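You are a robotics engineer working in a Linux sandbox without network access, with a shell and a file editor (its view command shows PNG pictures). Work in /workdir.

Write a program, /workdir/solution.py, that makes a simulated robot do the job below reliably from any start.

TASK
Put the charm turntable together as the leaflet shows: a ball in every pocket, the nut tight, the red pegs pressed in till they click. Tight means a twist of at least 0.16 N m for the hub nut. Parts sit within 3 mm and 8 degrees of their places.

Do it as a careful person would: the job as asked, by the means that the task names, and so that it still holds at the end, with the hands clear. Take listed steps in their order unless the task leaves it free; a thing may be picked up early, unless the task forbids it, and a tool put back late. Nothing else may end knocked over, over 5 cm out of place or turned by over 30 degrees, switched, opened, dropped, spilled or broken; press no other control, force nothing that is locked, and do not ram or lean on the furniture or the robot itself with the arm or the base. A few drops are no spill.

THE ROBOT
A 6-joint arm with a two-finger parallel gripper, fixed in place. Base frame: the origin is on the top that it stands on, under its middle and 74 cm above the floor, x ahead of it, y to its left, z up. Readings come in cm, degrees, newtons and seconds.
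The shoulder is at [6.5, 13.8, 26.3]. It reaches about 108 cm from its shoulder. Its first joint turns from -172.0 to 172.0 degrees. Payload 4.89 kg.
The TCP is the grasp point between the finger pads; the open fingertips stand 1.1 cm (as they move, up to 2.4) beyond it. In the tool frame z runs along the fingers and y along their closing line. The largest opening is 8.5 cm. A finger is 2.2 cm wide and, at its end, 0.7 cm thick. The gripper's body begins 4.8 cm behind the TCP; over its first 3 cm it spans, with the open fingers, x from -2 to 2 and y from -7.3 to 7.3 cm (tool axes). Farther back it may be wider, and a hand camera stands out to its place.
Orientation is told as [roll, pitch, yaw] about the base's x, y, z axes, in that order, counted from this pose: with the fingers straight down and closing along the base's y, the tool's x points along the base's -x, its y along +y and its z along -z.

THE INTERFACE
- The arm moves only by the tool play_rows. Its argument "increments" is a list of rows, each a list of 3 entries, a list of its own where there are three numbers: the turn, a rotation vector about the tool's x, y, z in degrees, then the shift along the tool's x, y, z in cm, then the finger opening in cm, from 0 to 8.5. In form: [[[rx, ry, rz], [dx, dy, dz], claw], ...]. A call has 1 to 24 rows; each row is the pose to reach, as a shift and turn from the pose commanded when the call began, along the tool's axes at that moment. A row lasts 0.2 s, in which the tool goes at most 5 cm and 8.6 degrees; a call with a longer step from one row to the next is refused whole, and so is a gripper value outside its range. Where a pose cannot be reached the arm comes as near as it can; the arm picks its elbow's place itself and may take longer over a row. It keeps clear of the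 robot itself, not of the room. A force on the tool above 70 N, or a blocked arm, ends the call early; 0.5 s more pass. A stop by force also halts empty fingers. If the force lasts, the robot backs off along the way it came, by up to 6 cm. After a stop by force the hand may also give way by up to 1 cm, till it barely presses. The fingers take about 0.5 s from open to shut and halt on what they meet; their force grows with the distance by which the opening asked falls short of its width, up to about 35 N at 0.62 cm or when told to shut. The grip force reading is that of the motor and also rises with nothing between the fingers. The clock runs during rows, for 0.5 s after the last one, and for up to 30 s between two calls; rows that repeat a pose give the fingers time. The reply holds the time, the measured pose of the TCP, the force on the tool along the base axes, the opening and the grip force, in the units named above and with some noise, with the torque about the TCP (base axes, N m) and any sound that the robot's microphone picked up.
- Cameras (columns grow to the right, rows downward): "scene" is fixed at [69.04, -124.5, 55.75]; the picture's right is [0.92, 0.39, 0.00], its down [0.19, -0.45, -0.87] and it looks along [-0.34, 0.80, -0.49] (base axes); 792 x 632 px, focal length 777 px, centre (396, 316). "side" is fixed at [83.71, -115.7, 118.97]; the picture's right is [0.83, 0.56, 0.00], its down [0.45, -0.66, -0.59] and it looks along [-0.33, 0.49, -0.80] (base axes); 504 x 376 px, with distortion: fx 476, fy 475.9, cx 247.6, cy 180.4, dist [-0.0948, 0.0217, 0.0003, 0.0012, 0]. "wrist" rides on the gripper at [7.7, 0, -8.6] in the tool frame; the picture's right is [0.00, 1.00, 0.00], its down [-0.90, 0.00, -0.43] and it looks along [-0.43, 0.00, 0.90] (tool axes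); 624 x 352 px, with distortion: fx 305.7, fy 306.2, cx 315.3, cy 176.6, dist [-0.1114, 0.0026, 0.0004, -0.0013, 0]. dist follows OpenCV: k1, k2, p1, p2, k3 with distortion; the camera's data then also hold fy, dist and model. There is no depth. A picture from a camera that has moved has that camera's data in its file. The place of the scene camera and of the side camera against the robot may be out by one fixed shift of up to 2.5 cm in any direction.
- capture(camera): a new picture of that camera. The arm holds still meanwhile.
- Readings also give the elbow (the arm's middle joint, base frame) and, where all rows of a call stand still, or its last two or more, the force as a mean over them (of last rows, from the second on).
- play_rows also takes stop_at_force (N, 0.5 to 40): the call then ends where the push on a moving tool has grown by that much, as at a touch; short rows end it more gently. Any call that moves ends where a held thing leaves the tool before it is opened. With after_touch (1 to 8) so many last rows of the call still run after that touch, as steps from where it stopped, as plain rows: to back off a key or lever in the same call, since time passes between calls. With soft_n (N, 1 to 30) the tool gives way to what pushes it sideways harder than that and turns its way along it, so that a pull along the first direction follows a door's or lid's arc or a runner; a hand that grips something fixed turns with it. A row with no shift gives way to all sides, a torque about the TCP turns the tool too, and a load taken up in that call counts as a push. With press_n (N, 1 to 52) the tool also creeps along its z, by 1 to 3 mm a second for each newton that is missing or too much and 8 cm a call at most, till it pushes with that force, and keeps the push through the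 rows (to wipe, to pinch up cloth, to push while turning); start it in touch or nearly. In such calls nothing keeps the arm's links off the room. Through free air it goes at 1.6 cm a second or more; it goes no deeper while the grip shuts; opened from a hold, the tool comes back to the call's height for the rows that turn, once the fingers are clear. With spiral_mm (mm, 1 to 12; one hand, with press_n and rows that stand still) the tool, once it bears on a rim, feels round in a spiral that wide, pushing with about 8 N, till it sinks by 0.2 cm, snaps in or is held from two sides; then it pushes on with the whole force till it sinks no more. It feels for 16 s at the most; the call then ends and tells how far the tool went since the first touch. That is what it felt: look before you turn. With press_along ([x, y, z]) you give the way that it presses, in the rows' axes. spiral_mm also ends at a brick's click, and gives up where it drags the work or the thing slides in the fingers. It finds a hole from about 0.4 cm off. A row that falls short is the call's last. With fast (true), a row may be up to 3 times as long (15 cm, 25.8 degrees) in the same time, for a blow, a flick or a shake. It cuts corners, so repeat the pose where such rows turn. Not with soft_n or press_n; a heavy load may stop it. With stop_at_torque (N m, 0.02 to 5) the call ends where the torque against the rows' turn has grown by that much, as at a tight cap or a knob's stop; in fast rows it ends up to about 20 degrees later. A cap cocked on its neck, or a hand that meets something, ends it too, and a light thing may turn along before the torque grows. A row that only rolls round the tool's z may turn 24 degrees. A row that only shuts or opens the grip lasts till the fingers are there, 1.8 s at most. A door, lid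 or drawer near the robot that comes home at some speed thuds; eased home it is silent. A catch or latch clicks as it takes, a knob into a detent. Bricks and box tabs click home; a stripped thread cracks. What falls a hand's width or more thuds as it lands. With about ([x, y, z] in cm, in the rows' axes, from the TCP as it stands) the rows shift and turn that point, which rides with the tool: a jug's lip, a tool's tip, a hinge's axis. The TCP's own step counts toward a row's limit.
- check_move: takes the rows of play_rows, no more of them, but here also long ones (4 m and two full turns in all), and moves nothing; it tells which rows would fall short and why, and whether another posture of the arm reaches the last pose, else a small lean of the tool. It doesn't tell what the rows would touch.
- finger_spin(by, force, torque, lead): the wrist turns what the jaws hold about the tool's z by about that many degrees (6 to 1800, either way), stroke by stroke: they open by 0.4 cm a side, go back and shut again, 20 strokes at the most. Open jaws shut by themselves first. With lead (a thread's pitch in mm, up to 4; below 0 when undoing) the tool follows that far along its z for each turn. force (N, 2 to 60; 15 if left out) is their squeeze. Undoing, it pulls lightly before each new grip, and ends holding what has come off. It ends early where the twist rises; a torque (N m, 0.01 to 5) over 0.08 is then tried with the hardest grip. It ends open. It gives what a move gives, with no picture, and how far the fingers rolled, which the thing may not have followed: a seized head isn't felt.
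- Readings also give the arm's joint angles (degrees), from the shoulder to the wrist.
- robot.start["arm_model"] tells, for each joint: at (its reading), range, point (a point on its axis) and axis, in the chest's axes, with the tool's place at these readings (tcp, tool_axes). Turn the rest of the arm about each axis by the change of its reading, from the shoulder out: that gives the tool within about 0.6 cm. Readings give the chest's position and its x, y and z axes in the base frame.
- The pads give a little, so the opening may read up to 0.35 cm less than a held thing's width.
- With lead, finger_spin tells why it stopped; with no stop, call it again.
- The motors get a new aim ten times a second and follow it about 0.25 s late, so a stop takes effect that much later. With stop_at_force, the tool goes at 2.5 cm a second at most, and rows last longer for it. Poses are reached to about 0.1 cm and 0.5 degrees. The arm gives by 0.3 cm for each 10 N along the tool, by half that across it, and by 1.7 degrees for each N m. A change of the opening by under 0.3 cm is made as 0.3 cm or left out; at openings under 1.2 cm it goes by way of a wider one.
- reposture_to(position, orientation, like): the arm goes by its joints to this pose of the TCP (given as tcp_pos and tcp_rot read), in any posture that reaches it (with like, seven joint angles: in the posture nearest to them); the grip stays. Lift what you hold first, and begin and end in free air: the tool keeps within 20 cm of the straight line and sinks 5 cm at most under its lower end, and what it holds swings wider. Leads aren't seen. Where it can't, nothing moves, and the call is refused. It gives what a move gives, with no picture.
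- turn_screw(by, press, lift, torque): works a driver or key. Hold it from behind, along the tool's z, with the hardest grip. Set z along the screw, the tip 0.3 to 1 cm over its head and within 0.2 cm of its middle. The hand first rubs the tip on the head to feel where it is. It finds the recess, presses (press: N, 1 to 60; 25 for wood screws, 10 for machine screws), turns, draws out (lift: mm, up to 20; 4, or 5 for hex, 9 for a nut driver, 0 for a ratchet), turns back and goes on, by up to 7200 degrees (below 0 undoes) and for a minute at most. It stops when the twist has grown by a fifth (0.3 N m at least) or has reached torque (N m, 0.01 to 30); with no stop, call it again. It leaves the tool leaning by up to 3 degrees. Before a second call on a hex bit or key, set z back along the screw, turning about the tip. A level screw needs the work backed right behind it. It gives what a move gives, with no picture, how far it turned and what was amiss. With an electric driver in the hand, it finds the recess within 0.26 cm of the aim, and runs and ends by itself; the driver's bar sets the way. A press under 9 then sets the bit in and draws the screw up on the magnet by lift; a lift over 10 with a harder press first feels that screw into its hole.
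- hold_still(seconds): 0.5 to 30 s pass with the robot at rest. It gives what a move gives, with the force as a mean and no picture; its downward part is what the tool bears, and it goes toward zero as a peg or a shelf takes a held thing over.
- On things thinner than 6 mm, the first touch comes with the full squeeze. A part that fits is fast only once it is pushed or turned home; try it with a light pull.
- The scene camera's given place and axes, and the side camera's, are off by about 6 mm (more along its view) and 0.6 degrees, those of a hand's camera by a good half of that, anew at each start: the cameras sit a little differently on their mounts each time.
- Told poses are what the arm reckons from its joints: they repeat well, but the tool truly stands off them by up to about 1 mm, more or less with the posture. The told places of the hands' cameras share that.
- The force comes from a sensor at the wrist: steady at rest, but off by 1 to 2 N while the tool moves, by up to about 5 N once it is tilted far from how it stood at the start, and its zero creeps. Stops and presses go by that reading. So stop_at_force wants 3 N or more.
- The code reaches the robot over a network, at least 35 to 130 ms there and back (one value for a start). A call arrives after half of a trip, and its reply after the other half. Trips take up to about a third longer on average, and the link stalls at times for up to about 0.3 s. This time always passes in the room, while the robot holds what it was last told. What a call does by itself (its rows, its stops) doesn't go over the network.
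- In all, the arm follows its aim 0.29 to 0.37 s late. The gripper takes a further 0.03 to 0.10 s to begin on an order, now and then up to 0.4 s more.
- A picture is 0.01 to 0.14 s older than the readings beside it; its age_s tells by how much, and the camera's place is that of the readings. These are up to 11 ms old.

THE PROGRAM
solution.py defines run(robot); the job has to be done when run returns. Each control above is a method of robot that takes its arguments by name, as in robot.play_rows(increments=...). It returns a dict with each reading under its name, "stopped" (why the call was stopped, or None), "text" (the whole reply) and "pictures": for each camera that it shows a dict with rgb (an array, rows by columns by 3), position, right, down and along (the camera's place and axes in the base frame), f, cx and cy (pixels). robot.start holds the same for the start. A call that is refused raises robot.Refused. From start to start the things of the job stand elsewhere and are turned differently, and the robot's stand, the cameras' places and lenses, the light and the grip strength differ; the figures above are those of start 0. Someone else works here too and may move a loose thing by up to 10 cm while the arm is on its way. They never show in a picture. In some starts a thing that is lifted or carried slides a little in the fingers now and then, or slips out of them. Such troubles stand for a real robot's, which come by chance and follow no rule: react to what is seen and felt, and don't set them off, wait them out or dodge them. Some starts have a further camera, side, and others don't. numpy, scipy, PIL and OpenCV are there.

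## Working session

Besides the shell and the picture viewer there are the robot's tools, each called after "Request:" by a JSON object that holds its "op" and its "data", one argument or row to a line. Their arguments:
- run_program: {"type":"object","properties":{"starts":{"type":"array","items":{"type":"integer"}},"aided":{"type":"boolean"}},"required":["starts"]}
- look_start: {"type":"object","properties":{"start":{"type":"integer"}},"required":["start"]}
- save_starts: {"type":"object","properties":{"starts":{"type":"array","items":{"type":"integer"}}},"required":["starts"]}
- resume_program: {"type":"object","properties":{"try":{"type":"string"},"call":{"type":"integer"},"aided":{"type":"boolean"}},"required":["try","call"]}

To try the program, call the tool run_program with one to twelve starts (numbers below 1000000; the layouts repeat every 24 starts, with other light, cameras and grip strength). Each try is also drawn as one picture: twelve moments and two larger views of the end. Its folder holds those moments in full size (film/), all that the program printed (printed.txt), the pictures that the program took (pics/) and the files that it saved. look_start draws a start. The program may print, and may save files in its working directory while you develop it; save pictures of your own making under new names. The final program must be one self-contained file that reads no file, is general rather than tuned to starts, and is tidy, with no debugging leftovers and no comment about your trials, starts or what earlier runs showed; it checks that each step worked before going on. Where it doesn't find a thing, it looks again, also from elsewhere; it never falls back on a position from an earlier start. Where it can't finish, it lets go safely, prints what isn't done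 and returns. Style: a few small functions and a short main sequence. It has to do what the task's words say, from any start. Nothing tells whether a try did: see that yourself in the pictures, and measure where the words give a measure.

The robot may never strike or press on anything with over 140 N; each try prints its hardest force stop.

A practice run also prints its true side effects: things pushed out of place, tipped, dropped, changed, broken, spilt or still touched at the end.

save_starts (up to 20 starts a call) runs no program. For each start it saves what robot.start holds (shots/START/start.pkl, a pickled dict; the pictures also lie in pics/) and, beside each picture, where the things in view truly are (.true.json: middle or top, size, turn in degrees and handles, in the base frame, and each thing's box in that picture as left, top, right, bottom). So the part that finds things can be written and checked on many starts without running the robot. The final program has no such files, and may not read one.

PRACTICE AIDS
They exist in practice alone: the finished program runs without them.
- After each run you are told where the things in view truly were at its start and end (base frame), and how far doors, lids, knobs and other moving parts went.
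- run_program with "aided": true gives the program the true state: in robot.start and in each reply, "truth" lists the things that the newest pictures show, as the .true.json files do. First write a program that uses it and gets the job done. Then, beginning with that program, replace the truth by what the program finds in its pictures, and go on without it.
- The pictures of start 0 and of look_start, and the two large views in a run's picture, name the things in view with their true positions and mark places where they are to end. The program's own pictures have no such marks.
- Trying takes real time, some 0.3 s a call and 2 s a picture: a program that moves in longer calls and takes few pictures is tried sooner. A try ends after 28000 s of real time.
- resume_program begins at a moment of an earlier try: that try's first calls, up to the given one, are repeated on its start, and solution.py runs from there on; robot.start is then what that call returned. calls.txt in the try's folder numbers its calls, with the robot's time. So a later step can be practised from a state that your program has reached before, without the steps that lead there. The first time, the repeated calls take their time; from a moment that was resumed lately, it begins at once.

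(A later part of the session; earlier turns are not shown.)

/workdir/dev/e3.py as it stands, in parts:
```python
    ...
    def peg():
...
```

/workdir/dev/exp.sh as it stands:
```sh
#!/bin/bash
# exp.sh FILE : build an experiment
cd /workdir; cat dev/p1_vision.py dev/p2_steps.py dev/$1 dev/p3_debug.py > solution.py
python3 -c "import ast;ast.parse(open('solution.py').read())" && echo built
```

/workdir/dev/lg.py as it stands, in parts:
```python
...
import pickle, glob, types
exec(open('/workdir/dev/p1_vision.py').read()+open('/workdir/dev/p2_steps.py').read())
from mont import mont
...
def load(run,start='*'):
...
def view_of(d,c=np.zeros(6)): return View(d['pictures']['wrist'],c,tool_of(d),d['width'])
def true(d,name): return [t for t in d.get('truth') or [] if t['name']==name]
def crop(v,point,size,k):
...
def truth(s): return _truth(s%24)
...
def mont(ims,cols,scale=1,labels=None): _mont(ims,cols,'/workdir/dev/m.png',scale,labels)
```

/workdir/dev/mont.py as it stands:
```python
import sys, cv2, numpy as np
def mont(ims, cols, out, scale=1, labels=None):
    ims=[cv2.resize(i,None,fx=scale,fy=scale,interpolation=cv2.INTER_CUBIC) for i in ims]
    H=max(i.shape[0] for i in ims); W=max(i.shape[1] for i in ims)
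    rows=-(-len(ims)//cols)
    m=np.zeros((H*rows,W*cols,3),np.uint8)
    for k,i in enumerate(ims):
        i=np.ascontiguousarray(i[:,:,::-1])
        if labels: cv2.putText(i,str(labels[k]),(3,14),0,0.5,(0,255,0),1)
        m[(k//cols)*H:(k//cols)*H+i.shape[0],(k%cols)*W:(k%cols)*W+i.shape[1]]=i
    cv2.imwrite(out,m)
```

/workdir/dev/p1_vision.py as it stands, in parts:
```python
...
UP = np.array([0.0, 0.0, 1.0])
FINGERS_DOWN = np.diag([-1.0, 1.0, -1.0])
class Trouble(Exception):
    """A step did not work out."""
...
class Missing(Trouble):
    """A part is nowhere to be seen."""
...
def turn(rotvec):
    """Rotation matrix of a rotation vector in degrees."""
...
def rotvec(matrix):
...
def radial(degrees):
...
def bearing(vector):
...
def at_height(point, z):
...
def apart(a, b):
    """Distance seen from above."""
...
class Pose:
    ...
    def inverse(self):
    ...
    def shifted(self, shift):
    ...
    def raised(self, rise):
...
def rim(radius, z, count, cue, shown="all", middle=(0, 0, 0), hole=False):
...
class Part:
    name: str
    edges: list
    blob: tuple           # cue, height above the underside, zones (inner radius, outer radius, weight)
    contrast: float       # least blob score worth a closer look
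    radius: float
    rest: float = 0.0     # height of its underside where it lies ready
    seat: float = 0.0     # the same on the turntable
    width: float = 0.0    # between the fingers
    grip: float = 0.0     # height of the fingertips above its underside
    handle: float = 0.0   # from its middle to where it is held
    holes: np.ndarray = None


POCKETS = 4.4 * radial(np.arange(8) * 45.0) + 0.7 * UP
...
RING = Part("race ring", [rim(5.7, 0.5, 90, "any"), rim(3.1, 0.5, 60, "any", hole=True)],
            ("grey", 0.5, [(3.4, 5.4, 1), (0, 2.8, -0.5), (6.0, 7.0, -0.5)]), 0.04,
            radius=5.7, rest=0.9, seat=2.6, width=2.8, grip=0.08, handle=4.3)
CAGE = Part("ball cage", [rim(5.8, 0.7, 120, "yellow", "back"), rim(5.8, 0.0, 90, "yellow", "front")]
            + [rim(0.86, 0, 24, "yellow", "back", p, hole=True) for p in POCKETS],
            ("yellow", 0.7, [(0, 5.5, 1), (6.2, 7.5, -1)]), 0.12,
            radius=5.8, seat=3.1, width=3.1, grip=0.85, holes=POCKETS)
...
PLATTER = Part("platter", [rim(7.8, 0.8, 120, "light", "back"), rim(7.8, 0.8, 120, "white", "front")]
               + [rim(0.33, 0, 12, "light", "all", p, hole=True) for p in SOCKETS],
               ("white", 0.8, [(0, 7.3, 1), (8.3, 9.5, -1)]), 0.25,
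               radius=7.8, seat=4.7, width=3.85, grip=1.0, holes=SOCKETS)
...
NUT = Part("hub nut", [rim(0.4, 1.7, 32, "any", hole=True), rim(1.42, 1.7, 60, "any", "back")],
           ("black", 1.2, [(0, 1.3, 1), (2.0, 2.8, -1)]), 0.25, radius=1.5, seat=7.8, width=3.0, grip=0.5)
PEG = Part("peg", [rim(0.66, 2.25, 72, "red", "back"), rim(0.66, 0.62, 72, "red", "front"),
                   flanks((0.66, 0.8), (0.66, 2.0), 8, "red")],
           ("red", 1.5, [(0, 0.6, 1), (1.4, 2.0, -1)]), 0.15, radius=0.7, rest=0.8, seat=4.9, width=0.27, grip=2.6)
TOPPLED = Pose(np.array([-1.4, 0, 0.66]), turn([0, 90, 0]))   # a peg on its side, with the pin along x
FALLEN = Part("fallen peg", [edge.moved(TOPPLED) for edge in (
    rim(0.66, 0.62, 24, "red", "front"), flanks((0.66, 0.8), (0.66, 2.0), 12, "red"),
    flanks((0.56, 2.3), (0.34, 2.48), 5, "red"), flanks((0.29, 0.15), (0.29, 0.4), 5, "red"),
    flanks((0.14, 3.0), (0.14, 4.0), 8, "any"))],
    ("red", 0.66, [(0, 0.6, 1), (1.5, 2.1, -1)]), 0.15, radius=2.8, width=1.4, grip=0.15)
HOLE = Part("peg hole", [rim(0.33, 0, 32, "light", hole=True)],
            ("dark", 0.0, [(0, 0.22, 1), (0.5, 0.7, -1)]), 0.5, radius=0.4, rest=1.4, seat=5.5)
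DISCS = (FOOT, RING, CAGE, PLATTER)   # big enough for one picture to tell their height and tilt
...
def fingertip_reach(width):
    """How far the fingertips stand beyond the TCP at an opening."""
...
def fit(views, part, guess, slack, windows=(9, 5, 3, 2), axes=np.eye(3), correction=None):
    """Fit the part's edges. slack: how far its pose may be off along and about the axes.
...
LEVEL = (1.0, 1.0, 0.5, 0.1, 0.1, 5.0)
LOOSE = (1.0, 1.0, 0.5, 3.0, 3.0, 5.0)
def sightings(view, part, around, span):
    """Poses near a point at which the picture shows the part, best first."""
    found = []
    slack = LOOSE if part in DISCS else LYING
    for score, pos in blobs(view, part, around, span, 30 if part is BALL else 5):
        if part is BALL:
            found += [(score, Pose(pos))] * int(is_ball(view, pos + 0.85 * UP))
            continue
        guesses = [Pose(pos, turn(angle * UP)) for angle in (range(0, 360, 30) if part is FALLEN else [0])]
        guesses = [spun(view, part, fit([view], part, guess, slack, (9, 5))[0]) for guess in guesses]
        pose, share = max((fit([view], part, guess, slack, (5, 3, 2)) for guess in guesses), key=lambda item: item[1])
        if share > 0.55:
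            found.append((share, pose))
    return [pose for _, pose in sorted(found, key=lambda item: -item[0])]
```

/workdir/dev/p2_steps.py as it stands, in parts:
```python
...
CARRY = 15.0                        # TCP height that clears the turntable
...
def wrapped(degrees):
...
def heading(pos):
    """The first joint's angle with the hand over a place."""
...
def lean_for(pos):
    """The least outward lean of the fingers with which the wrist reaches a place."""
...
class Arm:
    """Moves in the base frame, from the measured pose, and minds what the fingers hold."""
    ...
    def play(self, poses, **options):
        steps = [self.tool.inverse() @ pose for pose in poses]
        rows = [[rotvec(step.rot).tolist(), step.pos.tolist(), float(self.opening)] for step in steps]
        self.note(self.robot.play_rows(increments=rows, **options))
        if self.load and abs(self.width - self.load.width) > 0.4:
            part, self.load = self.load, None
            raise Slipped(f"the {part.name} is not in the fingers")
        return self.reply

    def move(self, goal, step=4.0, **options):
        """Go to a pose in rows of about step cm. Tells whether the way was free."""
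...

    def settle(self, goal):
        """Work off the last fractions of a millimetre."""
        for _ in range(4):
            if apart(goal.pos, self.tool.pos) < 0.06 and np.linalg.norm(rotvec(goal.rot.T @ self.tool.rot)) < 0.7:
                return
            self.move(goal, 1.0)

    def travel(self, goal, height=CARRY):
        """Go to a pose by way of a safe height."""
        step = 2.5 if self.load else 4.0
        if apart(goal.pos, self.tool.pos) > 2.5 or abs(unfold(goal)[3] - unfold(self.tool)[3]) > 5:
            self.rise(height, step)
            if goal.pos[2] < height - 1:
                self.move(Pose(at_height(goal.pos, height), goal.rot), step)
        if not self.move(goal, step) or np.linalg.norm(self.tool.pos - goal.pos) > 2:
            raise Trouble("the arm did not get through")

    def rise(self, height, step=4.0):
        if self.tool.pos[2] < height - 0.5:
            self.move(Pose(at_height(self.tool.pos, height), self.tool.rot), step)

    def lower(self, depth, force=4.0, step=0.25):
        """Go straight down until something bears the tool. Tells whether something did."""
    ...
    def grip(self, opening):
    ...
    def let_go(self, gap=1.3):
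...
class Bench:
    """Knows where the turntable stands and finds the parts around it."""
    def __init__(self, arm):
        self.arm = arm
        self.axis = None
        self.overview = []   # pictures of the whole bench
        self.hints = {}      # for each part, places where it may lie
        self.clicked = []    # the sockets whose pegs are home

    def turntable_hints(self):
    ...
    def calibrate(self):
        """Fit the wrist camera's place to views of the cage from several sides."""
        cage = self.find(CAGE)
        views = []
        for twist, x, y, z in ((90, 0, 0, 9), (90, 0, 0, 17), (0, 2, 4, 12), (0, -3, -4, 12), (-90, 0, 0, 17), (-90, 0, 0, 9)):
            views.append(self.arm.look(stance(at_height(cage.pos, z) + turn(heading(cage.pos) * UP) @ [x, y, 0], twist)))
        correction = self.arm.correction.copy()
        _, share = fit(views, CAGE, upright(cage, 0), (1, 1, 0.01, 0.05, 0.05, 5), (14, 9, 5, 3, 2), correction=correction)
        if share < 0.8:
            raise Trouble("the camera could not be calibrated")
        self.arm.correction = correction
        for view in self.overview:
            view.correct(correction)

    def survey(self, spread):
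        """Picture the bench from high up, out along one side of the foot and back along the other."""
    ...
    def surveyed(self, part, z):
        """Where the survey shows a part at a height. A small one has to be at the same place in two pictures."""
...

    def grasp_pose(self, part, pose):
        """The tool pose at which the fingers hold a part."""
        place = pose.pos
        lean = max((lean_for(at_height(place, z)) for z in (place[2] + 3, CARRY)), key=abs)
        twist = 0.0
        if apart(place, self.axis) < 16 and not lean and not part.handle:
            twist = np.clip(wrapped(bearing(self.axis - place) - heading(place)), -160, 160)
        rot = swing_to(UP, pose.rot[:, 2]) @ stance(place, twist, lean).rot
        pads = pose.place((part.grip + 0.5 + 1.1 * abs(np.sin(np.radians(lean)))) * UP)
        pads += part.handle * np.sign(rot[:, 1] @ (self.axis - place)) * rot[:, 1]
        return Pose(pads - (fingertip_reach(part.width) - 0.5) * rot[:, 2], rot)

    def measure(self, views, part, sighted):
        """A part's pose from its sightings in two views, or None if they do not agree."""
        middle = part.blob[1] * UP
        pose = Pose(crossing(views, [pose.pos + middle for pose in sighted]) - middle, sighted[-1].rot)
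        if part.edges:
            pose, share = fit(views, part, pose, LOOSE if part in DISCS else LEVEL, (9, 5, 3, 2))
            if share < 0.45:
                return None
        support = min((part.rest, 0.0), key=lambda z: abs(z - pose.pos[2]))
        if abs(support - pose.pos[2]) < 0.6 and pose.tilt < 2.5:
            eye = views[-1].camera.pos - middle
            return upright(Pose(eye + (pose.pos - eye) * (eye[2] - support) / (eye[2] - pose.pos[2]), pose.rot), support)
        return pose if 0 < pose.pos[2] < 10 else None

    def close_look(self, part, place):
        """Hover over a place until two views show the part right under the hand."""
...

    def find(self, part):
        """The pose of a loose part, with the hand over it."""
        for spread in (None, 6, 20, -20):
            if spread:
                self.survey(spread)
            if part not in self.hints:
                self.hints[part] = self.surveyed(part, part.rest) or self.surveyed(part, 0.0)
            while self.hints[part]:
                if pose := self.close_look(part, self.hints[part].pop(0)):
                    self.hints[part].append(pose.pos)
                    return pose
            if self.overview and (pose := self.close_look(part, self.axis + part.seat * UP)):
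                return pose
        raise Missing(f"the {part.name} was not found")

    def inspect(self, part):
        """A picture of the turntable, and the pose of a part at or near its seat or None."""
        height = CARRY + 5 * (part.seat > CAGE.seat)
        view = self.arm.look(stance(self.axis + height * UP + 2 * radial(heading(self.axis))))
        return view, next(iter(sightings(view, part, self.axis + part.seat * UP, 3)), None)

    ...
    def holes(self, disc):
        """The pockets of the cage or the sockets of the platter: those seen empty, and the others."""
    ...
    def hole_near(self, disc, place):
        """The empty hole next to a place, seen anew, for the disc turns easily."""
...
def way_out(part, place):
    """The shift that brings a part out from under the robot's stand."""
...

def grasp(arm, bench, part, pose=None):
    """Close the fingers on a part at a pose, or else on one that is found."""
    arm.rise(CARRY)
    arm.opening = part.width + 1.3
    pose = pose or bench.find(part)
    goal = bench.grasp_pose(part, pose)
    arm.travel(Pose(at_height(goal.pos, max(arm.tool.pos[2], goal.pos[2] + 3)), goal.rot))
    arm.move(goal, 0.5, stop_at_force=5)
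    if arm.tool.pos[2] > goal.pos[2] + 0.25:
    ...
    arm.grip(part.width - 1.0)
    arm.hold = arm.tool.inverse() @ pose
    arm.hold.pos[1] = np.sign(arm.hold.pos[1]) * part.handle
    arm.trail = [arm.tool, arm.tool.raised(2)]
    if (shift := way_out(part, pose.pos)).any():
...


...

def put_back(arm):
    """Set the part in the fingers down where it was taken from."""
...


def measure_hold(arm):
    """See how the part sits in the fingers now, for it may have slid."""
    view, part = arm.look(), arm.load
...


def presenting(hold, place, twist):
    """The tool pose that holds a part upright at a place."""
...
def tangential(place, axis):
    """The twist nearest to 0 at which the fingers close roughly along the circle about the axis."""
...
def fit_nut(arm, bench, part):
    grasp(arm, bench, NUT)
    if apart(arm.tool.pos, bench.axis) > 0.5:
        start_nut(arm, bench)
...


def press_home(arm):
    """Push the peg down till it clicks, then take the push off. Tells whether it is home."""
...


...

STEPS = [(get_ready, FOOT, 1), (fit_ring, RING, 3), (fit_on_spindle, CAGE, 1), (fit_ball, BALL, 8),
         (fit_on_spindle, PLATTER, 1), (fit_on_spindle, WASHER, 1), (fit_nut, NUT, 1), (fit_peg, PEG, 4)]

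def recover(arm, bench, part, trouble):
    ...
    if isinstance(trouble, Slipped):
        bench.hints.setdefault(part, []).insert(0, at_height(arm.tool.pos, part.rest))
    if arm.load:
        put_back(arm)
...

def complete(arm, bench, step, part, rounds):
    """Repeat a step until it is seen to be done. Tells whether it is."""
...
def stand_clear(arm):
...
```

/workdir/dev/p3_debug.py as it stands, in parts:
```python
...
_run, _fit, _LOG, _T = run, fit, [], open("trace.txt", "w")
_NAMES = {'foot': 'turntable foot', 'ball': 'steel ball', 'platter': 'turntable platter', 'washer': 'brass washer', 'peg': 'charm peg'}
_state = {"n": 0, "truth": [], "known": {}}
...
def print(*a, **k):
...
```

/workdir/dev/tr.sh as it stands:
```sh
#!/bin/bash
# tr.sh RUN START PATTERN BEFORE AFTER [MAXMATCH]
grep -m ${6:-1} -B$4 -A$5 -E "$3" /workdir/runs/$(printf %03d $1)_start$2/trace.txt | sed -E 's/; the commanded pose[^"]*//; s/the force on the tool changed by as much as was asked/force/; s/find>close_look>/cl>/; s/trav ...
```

```bash
cd /workdir && python3 - <<'E'
p='/workdir/dev/p1_vision.py'; s=open(p).read()
def rep(a,b):
    global s
    assert s.count(a)==1,(s.count(a),a)
    s=s.replace(a,b)
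rep('''    holes: np.ndarray = None
''','''    holes: np.ndarray = None
    share: float = 0.55   # of its edges that a picture has to show
''')
rep('radius=2.8, width=1.4, grip=0.15)','radius=2.8, width=1.4, grip=0.15, share=0.7)')
rep('radius=0.4, rest=1.4, seat=5.5)','radius=0.4, rest=1.4, seat=5.5, share=0.8)')
rep('if share > 0.55:','if share > part.share:')
open(p,'w').write(s)

p='/workdir/dev/p2_steps.py'; s=open(p).read()
rep('abs(self.width - self.load.width) > 0.4:','abs(self.width - self.load.width) > min(0.4, 0.6 * self.load.width):')
rep(s[s.index('    def settle(self, goal):'):s.index('    def rise(self')],'''    def settle(self, goal):
        """Work off the last fractions of a millimetre, as far as the steps of the motors allow."""
        for allowed in (0.04, 0.05, 0.06, 0.07, 0.08, 0.1):
            error = goal.inverse() @ self.tool
            if apart(goal.pos, self.tool.pos) < allowed and max(abs(error.pos[2]) * 4, *abs(rotvec(error.rot))) < 0.7:
                return
            self.move(goal, 1.0)

    def travel(self, goal):
        """Go to a pose by way of a safe height, and feel the way below it."""
        step = 2.5 if self.load else 4.0
        low = goal.pos[2] < CARRY - 1
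        if apart(goal.pos, self.tool.pos) > 2.5 or np.linalg.norm(rotvec(goal.rot.T @ self.tool.rot)) > 8:
            self.rise(CARRY, step)
            if low:
                self.move(Pose(at_height(goal.pos, CARRY), goal.rot), step)
        free = self.move(goal, 1.0, stop_at_force=8) if low else self.move(goal, step)
        if not free or np.linalg.norm(self.tool.pos - goal.pos) > 2:
            raise Trouble("the arm did not get through")

''')
rep('''        self.clicked = []    # the sockets whose pegs are home
''','''        self.origins = {}    # where each part was first found
        self.clicks = 0      # how many pegs are home
''')
rep('''    def grasp_pose(self, part, pose):
        """The tool pose at which the fingers hold a part."""
        place = pose.pos
        lean = max((lean_for(at_height(place, z)) for z in (place[2] + 3, CARRY)), key=abs)
        twist = 0.0
        if apart(place, self.axis) < 16 and not lean and not part.handle:
            twist = np.clip(wrapped(bearing(self.axis - place) - heading(place)), -160, 160)
''','''    def grasp_pose(self, part, pose, twist=None):
        """The tool pose at which the fingers hold a part. Next to the turntable they open along its rim."""
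        place = pose.pos
        lean = max((lean_for(at_height(place, z)) for z in (place[2] + 3, CARRY)), key=abs)
        if twist is None:
            cramped = 1 < apart(place, self.axis) < 16 and not lean and not part.handle
            twist = np.clip(wrapped(bearing(self.axis - place) - heading(place)), -160, 160) if cramped else 0.0
''')
rep('''            pose, share = fit(views, part, pose, LOOSE if part in DISCS else LEVEL, (9, 5, 3, 2))
            if share < 0.45:''','''            pose, share = fit(views, part, pose, LOOSE if part in (*DISCS, FALLEN) else LEVEL, (9, 5, 3, 2))
            if share < part.share - 0.1:''')
rep('return pose if 0 < pose.pos[2] < 10 else None','return pose if -0.3 < pose.pos[2] < 10 else None')
rep(s[s.index('    def find(self, part):'):s.index('    def inspect(self')],'''    def follow_hints(self, part):
        """Look where a part was seen or lost, and last on the turntable."""
        if part not in self.hints:
            self.hints[part] = self.surveyed(part, part.rest) or self.surveyed(part, 0.0)
        while self.hints[part]:
            if pose := self.close_look(part, self.hints[part].pop(0)):
                self.hints[part].append(pose.pos)
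                self.origins.setdefault(part, pose.pos)
                return pose
        return self.close_look(part, self.axis + part.seat * UP) if self.overview else None

    def find(self, *parts):
        """One of these loose parts and its pose, with the hand over it."""
        self.arm.rise(CARRY)
        self.arm.opening = parts[0].width + 1.3
        for spread in (None, 6, 20, -20):
            if spread:
                self.survey(spread)
            for part in parts:
                if pose := self.follow_hints(part):
                    return part, pose
        raise Missing(f"the {parts[0].name} was not found")

''')
rep('        cage = self.find(CAGE)\n','        _, cage = self.find(CAGE)\n')
rep(s[s.index('def grasp(arm, bench, part, pose=None):'):s.index('def put_back')],'''def grasp(arm, part, pose, goal):
    """Close the fingers on a part, with the tool at the goal."""
    arm.opening = part.width + 1.3
    arm.travel(Pose(at_height(goal.pos, max(min(arm.tool.pos[2], CARRY), goal.pos[2] + 3)), goal.rot))
    arm.move(goal, 0.5, stop_at_force=5)
    if arm.tool.pos[2] > goal.pos[2] + 0.3:
        raise Trouble(f"the fingers did not get down to the {part.name}")
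    arm.load = part
    arm.grip(max(part.width - 1.0, 0))
    arm.hold = arm.tool.inverse() @ pose
    arm.hold.pos[1] = np.sign(arm.hold.pos[1]) * part.handle
    arm.trail = [arm.tool, arm.tool.raised(2)]
    if (shift := way_out(part, pose.pos)).any():
        arm.trail[1:] = [arm.tool.raised(3.5), arm.tool.raised(3.5).shifted(shift)]


def lift(arm):
    for waypoint in arm.trail[1:]:
        arm.move(waypoint, 0.5)


def take(arm, bench, part, pose=None):
    """Lift a part from a pose, or else from where it is found."""
    pose = pose or bench.find(part)[1]
    grasp(arm, part, pose, bench.grasp_pose(part, pose))
    lift(arm)


''')
rep('''            arm.hold = arm.tool.inverse() @ pose
            return
''','''            arm.hold = arm.tool.inverse() @ pose
            return view
''')
rep('''    """See how the part sits in the fingers now, for it may have slid."""''','''    """See how the part sits in the fingers now, for it may have slid. Returns the picture."""''')
rep('''    grasp(arm, bench, NUT)
    if apart(arm.tool.pos, bench.axis) > 0.5:''','''    _, pose = bench.find(NUT)
    grasp(arm, NUT, pose, bench.grasp_pose(NUT, pose))
    if apart(pose.pos, bench.axis) > 0.5:''')
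rep(s[s.index('def press_home(arm):'):s.index('STEPS = [')],'''def probes(place, count):
    """Points at which to try a hole that is seen at a place, the likeliest first."""
    rings = [(0, [0]), (0.18, [0, 180, 60, 240, 120, 300]), (0.34, range(0, 360, 30))]
    return [radius * radial(heading(place) + angle) for radius, angles in rings for angle in angles][:count]


def stand_up(arm, bench, pose):
    """Lay a fallen peg out where the cage was. From there, take it slantwise and stand it in its block."""
    spot = bench.origins[CAGE]
    spot = Pose(at_height(spot, 0), turn(bearing(spot - bench.origins[RING]) * UP))
    if apart(pose.pos, spot.pos) > 3 or pose.rot[:, 0] @ spot.rot[:, 0] < 0.9:
        across = (bearing(pose.rot[:, 0]) - heading(pose.pos) + 90) % 180 - 90
        grasp(arm, FALLEN, pose, bench.grasp_pose(FALLEN, pose, across))
        lift(arm)
        arm.travel((spot @ arm.hold.inverse()).raised(1))
        arm.lower(1.3)
        arm.let_go()
        bench.hints[FALLEN] = [spot.pos]
        return
    bench.hints[HOLE] = [at_height(bench.origins[PEG], HOLE.rest)]
    _, hole = bench.find(HOLE)
    _, pose = bench.find(FALLEN)
    slant = turn([0, 50, 0]) @ FINGERS_DOWN
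    grasp(arm, PEG, pose @ TOPPLED, pose @ Pose([2.15, 0, 0.1] + slant @ [1.1, 0, -fingertip_reach(0)], slant))
    lift(arm)
    arm.travel(presenting(arm.hold, hole.pos + UP, 0))
    measure_hold(arm)
    for offset in probes(hole.pos, 19):
        arm.move(presenting(arm.hold, hole.pos + offset + 0.4 * UP, 0), 0.5)
        if arm.lower(1.4, 3, 0.1) and arm.load_height < HOLE.rest - 0.35:
            arm.let_go()
            bench.hints[PEG] = [at_height(hole.pos, PEG.rest)]
            return
    raise Trouble("the fallen peg does not go into its block")


def press_home(arm):
    """Push the peg down till it clicks, or is felt to stand on the socket's rim. Tells whether it clicked."""
    arm.lower(1.2, 4, 0.1)
    heights = []
    while "snap" not in arm.reply["text"] and len(heights) < 12:
        arm.move(arm.tool.raised(-0.3), 0.1)
        heights.append(arm.tool.pos[2])
        if arm.reply["contact_force"][2] > (18 if heights[0] - heights[-1] < 0.1 and len(heights) > 1 else 48):
            break
    clicked = "snap" in arm.reply["text"]
    arm.move(arm.tool.raised(0.04 * arm.reply["contact_force"][2]), 0.2)
    return clicked


def plug_in(arm, bench, socket):
    """Press the peg into a socket, which is measured in the same picture as the peg."""
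    twist = tangential(socket, bench.axis)
    for offset in probes(socket, 7):
        arm.travel(presenting(arm.hold, socket + 1.7 * UP, twist))
        seen = sightings(measure_hold(arm), HOLE, socket, 2.5)
        socket = seen[0].pos if seen else bench.hole_near(PLATTER, socket)
        arm.travel(presenting(arm.hold, socket + offset + 0.4 * UP, twist))
        arm.settle(presenting(arm.hold, socket + offset + 0.4 * UP, twist))
        if press_home(arm):
            bench.clicks += 1
            return arm.let_go()
    raise Trouble("the peg did not click")


def fit_peg(arm, bench, part):
    empty, filled = bench.holes(PLATTER)
    if len(filled) > bench.clicks:
        for socket in filled:
            pose = Pose(at_height(socket, 5.3))
            grasp(arm, PEG, pose, bench.grasp_pose(PEG, pose, tangential(socket, bench.axis)))
            press_home(arm)
            arm.let_go()
        bench.clicks = len(filled)
        return False
    if not empty:
        return True
    found, pose = bench.find(PEG, FALLEN)
    if found is FALLEN:
        stand_up(arm, bench, pose)
    else:
        take(arm, bench, PEG, pose)
        plug_in(arm, bench, empty[0])
    return False


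''')
rep('(fit_peg, PEG, 4)]','(fit_peg, PEG, 10)]')
rep('''        bench.hints.setdefault(part, []).insert(0, at_height(arm.tool.pos, part.rest))
''','''        lost = FALLEN if part is PEG else part
        bench.hints.setdefault(lost, []).insert(0, at_height(arm.tool.pos, 0))
''')
open(p,'w').write(s)
p='/workdir/dev/p3_debug.py'; s=open(p).read()
rep("'peg': 'charm peg'}","'peg': 'charm peg', 'fallen peg': 'charm peg'}")
open(p,'w').write(s)
E
cat > dev/mk_resume.py <<'E'
"""mk_resume.py RUN START FIRST_STEP [extra code] : build a solution that goes on from a step with the earlier run's knowledge."""
exec(open('/workdir/dev/lg.py').read())
run_,s,k=int(sys.argv[1]),int(sys.argv[2]),int(sys.argv[3]); extra=sys.argv[4] if len(sys.argv)>4 else ''
L,c=load(run_,s); T=truth(s)
org={n:at_height(T[name][0],0).tolist() for n,name in (('CAGE','ball cage'),('RING','race ring'))}
open('/workdir/dev/e_resume.py','w').write(f'''

def run(robot):
    arm = Arm(robot); bench = Bench(arm)
    arm.correction = np.array({c.tolist()})
    bench.axis = np.array({at_height(T['turntable foot'][0],0).tolist()})
    bench.origins = {{CAGE: np.array({org['CAGE']}), RING: np.array({org['RING']})}}
    {extra}
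    for step, part, rounds in STEPS[{k}:]:
        if not complete(arm, bench, step, part, rounds):
            print("Not done:", part.name); break
    stand_clear(arm)
''')
import os; os.system('/workdir/dev/exp.sh e_resume.py')
E
python3 dev/mk_resume.py 21 2 7
```

```text
built
```

Request:
{"op": "resume_program", "data": {
  "try": "runs/021_start2",
  "call": 347,
  "aided": true
}}

```text
start 2: the program ran to its end; ended at 943 s after 170 calls; force stops 0; side effects: none; picture: runs/025_start2/film.png
truly, at the start (base frame, cm): turntable foot middle [22.5, -45.4, 4.6], turned 85.0 degrees; race ring middle [13.5, -63.5, 1.2], turned 118.0 degrees; ball cage middle [33.2, -67.9, 0.8], turned 68.0 degrees; steel ball middle [41.7, -32.0, 1.9], turned 71.0 degrees; steel ball middle [43.0, -28.0, 1.9], turned 71.0 degrees; steel ball middle [44.4, -24.0, 1.9], turned 71.0 degrees; steel ball middle [45.7, -20.1, 1.9], turned 71.0 degrees; steel ball middle [37.7, -30.7, 1.9], turned 71.0 degrees; steel ball middle [39.1, -26.7, 1.9], turned 71.0 degrees; steel ball middle [40.4, -22.7, 1.9], turned 71.0 degrees; steel ball middle [41.7, -18.7, 1.9], turned 71.0 degrees; turntable platter middle [14.2, -27.0, 1.3], turned 92.0 degrees; brass washer middle [24.3, -80.6, 2.3], turned 83.0 degrees; hub nut middle [44.0, -49.2, 0.9], turned 89.0 degrees; charm peg middle [45.6, -83.4, 2.9], turned 83.0 degrees; charm peg middle [40.7, -82.7, 2.9], turned 83.0 degrees
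truly, at the end (base frame, cm): turntable foot middle [22.5, -45.4, 4.6], turned 85.0 degrees; race ring middle [22.4, -45.4, 2.9], turned 130.0 degrees; ball cage middle [22.5, -45.4, 3.9], turned 61.0 degrees; steel ball middle [26.8, -44.2, 3.9], turned 0.0 degrees; steel ball middle [23.8, -49.6, 3.9], turned 44.0 degrees; steel ball middle [18.7, -43.3, 3.9], turned 61.0 degrees; steel ball middle [26.4, -47.6, 3.9], turned 59.0 degrees; steel ball middle [24.7, -41.6, 3.9], turned 38.0 degrees; steel ball middle [20.5, -49.3, 3.9], turned 36.0 degrees; steel ball middle [18.3, -46.7, 3.9], turned -21.0 degrees; steel ball middle [21.4, -41.2, 3.9], turned 29.0 degrees; turntable platter middle [22.5, -45.4, 6.0], turned 112.0 degrees; brass washer middle [22.5, -45.4, 7.5], turned 79.0 degrees; hub nut middle [22.5, -45.4, 8.7], turned 141.0 degrees; charm peg middle [20.3, -50.6, 7.0], turned 68.0 degrees; charm peg middle [24.7, -40.3, 7.0], turned 70.0 degrees
peg: the arm did not get through
```

```bash
cd /workdir && cat > dev/pg.sh <<'E'
#!/bin/bash
# pg.sh RUN START PATTERN : compact lines of a trace
grep -E "$3" /workdir/runs/$(printf %03d $1)_start$2/trace.txt | sed -E 's/; the commanded pose[^"]*//; s/the force on the tool changed by as much as was asked/force/; s/fit_peg>//; s/plug_in>//; s/travel>move/tm/; s/find>follow_hints>close_look>/cl>/; s/stop_at_force/saf/; s/ T \[[^]]*\]//; s/ t [0-9.]+ / /; s/\(.TRUE., //' | cut -c1-${W:-150}
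E
chmod +x dev/pg.sh; dev/pg.sh 25 2 "press_home|#####|grasp>grip|measure_hold peg" | head -70; W=220 dev/tr.sh 25 2 "#####" 3 0; ls runs/025_start2/film
```

```text
27 take>grasp>grip 3  [40.67, -82.65, 5.88] [0.0, -1.9, -76.0] F [-0.6, -0.2, 0.7] w 0.4 27.4 
     fit measure_hold peg [ 24.67 -40.06   7.17] tilt 0.3 share 0.97 moved [-0.    0.13 -0.  ] [[24.7, -40.2, 9.1], [7.0, 11.2], 0)] 
35 press_home>lower>move 13 {'saf': 4} [24.65, -40.24, 10.69] [0.2, -2.0, -88.0] F [-0.7, 0.6, 1.9] w 0.4 27.9 ["stopped in row 7: force"]
36 press_home>move 5  [24.7, -40.28, 10.57] [0.2, -2.1, -88.0] F [-0.7, 0.5, 6.6] w 0.4 28.0 
37 press_home>move 5  [24.7, -40.28, 10.51] [-0.2, -2.0, -88.0] F [-0.7, -0.1, 10.7] w 0.4 28.2 
38 press_home>move 5  [24.74, -40.3, 10.34] [-0.1, -2.0, -88.0] F [0.6, 0.7, 14.8] w 0.4 27.8 
39 press_home>move 5  [24.72, -40.3, 10.08] [-0.1, -2.1, -88.0] F [0.3, 1.5, 15.3] w 0.4 28.1 ['heard: snap']
40 press_home>move 5  [24.76, -40.23, 10.12] [-0.2, -1.8, -88.0] F [-0.1, -0.7, 1.7] w 0.4 28.4 
53 take>grasp>grip 3  [30.74, -81.42, 5.86] [0.1, -0.1, -81.9] F [-0.2, -0.2, 0.7] w 0.4 27.8 
     fit measure_hold peg [ 17.35 -43.2    7.18] tilt 0.1 share 0.94 moved [-0.03  0.01 -0.  ] [[24.7, -40.3, 7.0], [4.9, 9.2], 2)] 
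60 press_home>lower>move 13 {'saf': 4} [17.25, -43.15, 10.46] [0.1, -0.5, -48.6] F [-0.5, 0.8, 1.2] w 0.4 27.7 ["stopped in row 9: force"]
61 press_home>move 5  [17.24, -43.23, 10.35] [0.1, -0.6, -48.6] F [-0.2, 0.5, 6.7] w 0.4 27.9 
62 press_home>move 5  [17.27, -43.2, 10.17] [0.1, -0.8, -48.6] F [1.6, -0.8, 10.5] w 0.4 27.5 
63 press_home>move 5  [17.26, -43.23, 10.07] [0.0, -0.9, -48.6] F [1.0, -0.5, 14.8] w 0.4 27.7 
64 press_home>move 5  [17.23, -43.27, 9.83] [0.0, -0.9, -48.6] F [0.4, -0.2, 16.2] w 0.4 28.2 ['heard: snap']
65 press_home>move 5  [17.27, -43.11, 9.91] [0.1, -0.5, -48.6] F [-0.7, -0.4, 1.0] w 0.4 28.1 
78 take>grasp>grip 3  [45.49, -83.12, 6.0] [0.3, -8.3, -73.1] F [0.1, 0.0, 0.7] w 0.4 28.1 
     fit measure_hold peg [ 20.24 -50.44   7.19] tilt 0.3 share 0.92 moved [-0.02  0.07 -0.01] [[20.2, -50.5, 9.2], [7.1, 11.3], 0)] 
91 press_home>lower>move 13 {'saf': 4} [20.33, -50.3, 10.73] [0.3, -8.3, -88.8] F [-0.3, 0.0, 1.9] w 0.4 27.3 ["stopped in row 7: force"]
92 press_home>move 5  [20.39, -50.28, 10.65] [0.2, -8.5, -88.8] F [-0.6, -0.3, 7.1] w 0.4 28.2 
93 press_home>move 5  [20.36, -50.32, 10.49] [0.3, -8.6, -88.8] F [0.0, 0.0, 9.9] w 0.4 28.1 
94 press_home>move 5  [20.35, -50.34, 10.37] [0.4, -8.5, -88.8] F [0.8, 2.1, 14.9] w 0.4 27.6 
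95 press_home>move 5  [20.38, -50.37, 10.1] [0.4, -8.6, -88.8] F [1.2, 1.8, 15.1] w 0.4 27.8 ['heard: snap']
96 press_home>move 5  [20.35, -50.31, 10.17] [0.2, -8.4, -88.8] F [-0.1, -0.1, 2.4] w 0.4 28.0 
109 take>grasp>grip 3  [35.77, -82.13, 5.82] [0.2, 0.2, -78.9] F [-0.3, 0.0, 1.0] w 0.4 27.6 
     fit measure_hold peg [ 27.24 -47.04   7.26] tilt 0.2 share 0.50 moved [-0.41  0.45 -0.  ] [[24.6, -40.2, 7.0], [4.9, 9.1], 1)] 
##### 119 peg: the arm did not get through
151 take>grasp>grip 3  [35.82, -82.02, 5.91] [0.1, 0.0, -78.8] F [-0.4, 0.1, 0.8] w 0.4 27.7 
     fit measure_hold peg [ 27.68 -47.52   7.21] tilt 0.3 share 0.97 moved [ 0.   -0.03  0.  ] [[24.6, -40.3, 7.0], [4.9, 9.1], 1)] 
158 press_home>lower>move 13 {'saf': 4} [27.56, -47.58, 10.53] [0.3, 0.3, -45.9] F [0.1, 0.0, 1.7] w 0.4 27.5 ["stopped in row 8: force"]
159 press_home>move 5  [27.58, -47.53, 10.48] [0.4, 0.1, -45.9] F [1.7, -0.4, 5.4] w 0.4 27.4 
160 press_home>move 5  [27.56, -47.61, 10.4] [0.3, 0.0, -45.9] F [1.2, -0.1, 10.1] w 0.4 27.1 
161 press_home>move 5  [27.58, -47.58, 10.24] [0.2, 0.0, -45.9] F [0.6, -0.1, 15.5] w 0.4 27.6 
162 press_home>move 5  [27.59, -47.6, 10.17] [0.2, 0.1, -46.0] F [-0.1, 0.8, 20.5] w 0.4 27.1 
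163 press_home>move 5  [27.62, -47.68, 9.83] [0.1, 0.0, -46.0] F [1.0, -0.5, 19.6] w 0.4 27.4 ['heard: snap']
164 press_home>move 5  [27.6, -47.52, 9.9] [0.4, 0.1, -45.9] F [2.6, -1.5, 2.2] w 0.4 27.3 
     free 1
118 fit_peg>plug_in>tm 7  t 853.1 [28.24, -47.64, 15.05] [0.2, 0.1, -47.0] F [-0.4, -0.2, 0.4] w 0.4 27.9 
119 fit_peg>plug_in>tm 6 {'saf': 8} t 855.5 [28.21, -47.78, 11.58] [0.1, 0.1, -46.7] F [-0.2, 0.1, 2.7] w 0.4 27.8 ["stopped in row 6: force"]
##### 119 peg: the arm did not get through
00_0s.png
01_36s.png
02_64s.png
03_100s.png
04_144s.png
05_204s.png
06_261s.png
07_361s.png
08_495s.png
09_748s.png
10_832s.png
11_943s.png
```

```bash
cd /workdir && W=200 dev/tr.sh 25 2 "#####" 14 6; python3 - <<'E'
exec(open('/workdir/dev/lg.py').read())
L,_=load(25,2); _,c=load(21,2)
ims=[]
for k,(t,d) in enumerate(L):
    if 'measure_hold' in t or ('hole_near' in t):
        v=view_of(d,c); im,f=crop(v,v.tool.place([0,0,4.5]),55,3); ims.append(im); print(k,t,[(x['centre'],x['tilt']) for x in true(d,'charm peg')])
mont(ims,4)
E
```

```text
114 PIC 24 fit_peg>plug_in>measure_hold>look
     fit measure_hold peg [ 27.24 -47.04   7.26] tilt 0.2 share 0.50 moved [-0.41  0.45 -0.  ] [('TRUE', [24.6, -40.2, 7.0], [4.9, 9.1], 1)] 
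     fit <genexpr> peg hole [ 27.65 -47.49   5.52] tilt 0.0 share 0.50 moved [-0.01 -0.   -0.  ] [] 
     fit <genexpr> peg hole [ 28.77 -48.06   5.52] tilt 0.0 share 0.28 moved [-0.15  0.11 -0.  ] [] 
     fit <genexpr> peg hole [ 28.22 -48.87   5.52] tilt 0.0 share 0.20 moved [ 0.06 -0.11  0.  ] [] 
115 fit_peg>plug_in>hole_near>holes>inspect>look>travel>rise>move 3  t 848.7 [27.64, -47.53, 15.01] [0.3, 0.0, -47.2] F [-0.2, -0.1, -0.1] w 0.4 27.6 
116 fit_peg>plug_in>hole_near>holes>inspect>look>tm 7  t 850.8 [22.65, -47.41, 20.0] [-0.3, 0.1, -85.7] F [-0.3, 0.2, -0.6] w 0.4 27.9 
117 PIC 25 fit_peg>plug_in>hole_near>holes>inspect>look
     fit <genexpr> platter [ 22.47 -45.4    4.69] tilt 0.4 share 0.76 moved [ 0.01  0.   -0.  ] [('TRUE', [22.5, -45.4, 6.0], [4.7, 7.3], 0)] 
     inspect platter [ 22.47 -45.4    4.69] tilt 0.4 [('TRUE', [22.5, -45.4, 6.0], [4.7, 7.3], 0)]
     fit holes platter [ 22.47 -45.4    4.7 ] tilt 0.0 share 0.76 moved [ 0. -0.  0.] [('TRUE', [22.5, -45.4, 6.0], [4.7, 7.3], 0)] 
     free 1
118 fit_peg>plug_in>tm 7  t 853.1 [28.24, -47.64, 15.05] [0.2, 0.1, -47.0] F [-0.4, -0.2, 0.4] w 0.4 27.9 
119 fit_peg>plug_in>tm 6 {'saf': 8} t 855.5 [28.21, -47.78, 11.58] [0.1, 0.1, -46.7] F [-0.2, 0.1, 2.7] w 0.4 27.8 ["stopped in row 6: force"]
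##### 119 peg: the arm did not get through
120 recover>put_back>travel>rise>move 3  t 856.8 [28.26, -47.7, 14.95] [0.2, 0.1, -46.7] F [0.1, 0.4, -0.7] w 0.4 27.4 
121 recover>put_back>tm 16  t 860.8 [35.6, -82.17, 14.96] [0.0, 0.1, -79.0] F [-0.5, 1.0, 0.4] w 0.4 27.4 
122 recover>put_back>tm 9 {'saf': 8} t 864.6 [35.75, -82.13, 7.89] [0.4, 0.4, -78.9] F [0.3, 0.0, 0.4] w 0.4 27.5 
123 recover>put_back>move 2  t 865.7 [35.78, -82.15, 7.8] [0.0, 0.0, -78.9] F [0.4, 0.0, 0.8] w 0.4 27.9 
124 recover>put_back>lower>move 9 {'saf': 6} t 867.6 [35.77, -82.13, 6.95] [0.0, 0.0, -78.9] F [-0.3, 0.0, 1.3] w 0.4 27.5 ["stopped in row 7: force"]
125 recover>put_back>let_go>move 2  t 868.7 [35.78, -82.15, 7.04] [0.0, 0.1, -78.9] F [-0.4, 0.2, 0.5] w 0.4 27.1 
11 32 fit_peg>plug_in>measure_hold>look [([45.6, -83.4, 2.9], 0), ([24.7, -40.2, 9.1], 0)]
15 58 fit_peg>plug_in>measure_hold>look [([45.6, -83.4, 2.9], 0), ([24.7, -40.3, 7.0], 2)]
19 83 fit_peg>plug_in>measure_hold>look [([20.2, -50.5, 9.2], 0), ([24.7, -40.2, 7.0], 2)]
20 86 fit_peg>plug_in>hole_near>holes>inspect>look [([22.5, -47.2, 16.9], 8), ([24.7, -40.2, 7.0], 2)]
24 114 fit_peg>plug_in>measure_hold>look [([20.4, -50.6, 7.0], 1), ([24.6, -40.2, 7.0], 1)]
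25 117 fit_peg>plug_in>hole_near>holes>inspect>look [([20.4, -50.6, 7.0], 1), ([24.6, -40.2, 7.0], 1)]
34 156 fit_peg>plug_in>measure_hold>look [([20.3, -50.6, 7.0], 1), ([24.6, -40.3, 7.0], 1)]
```

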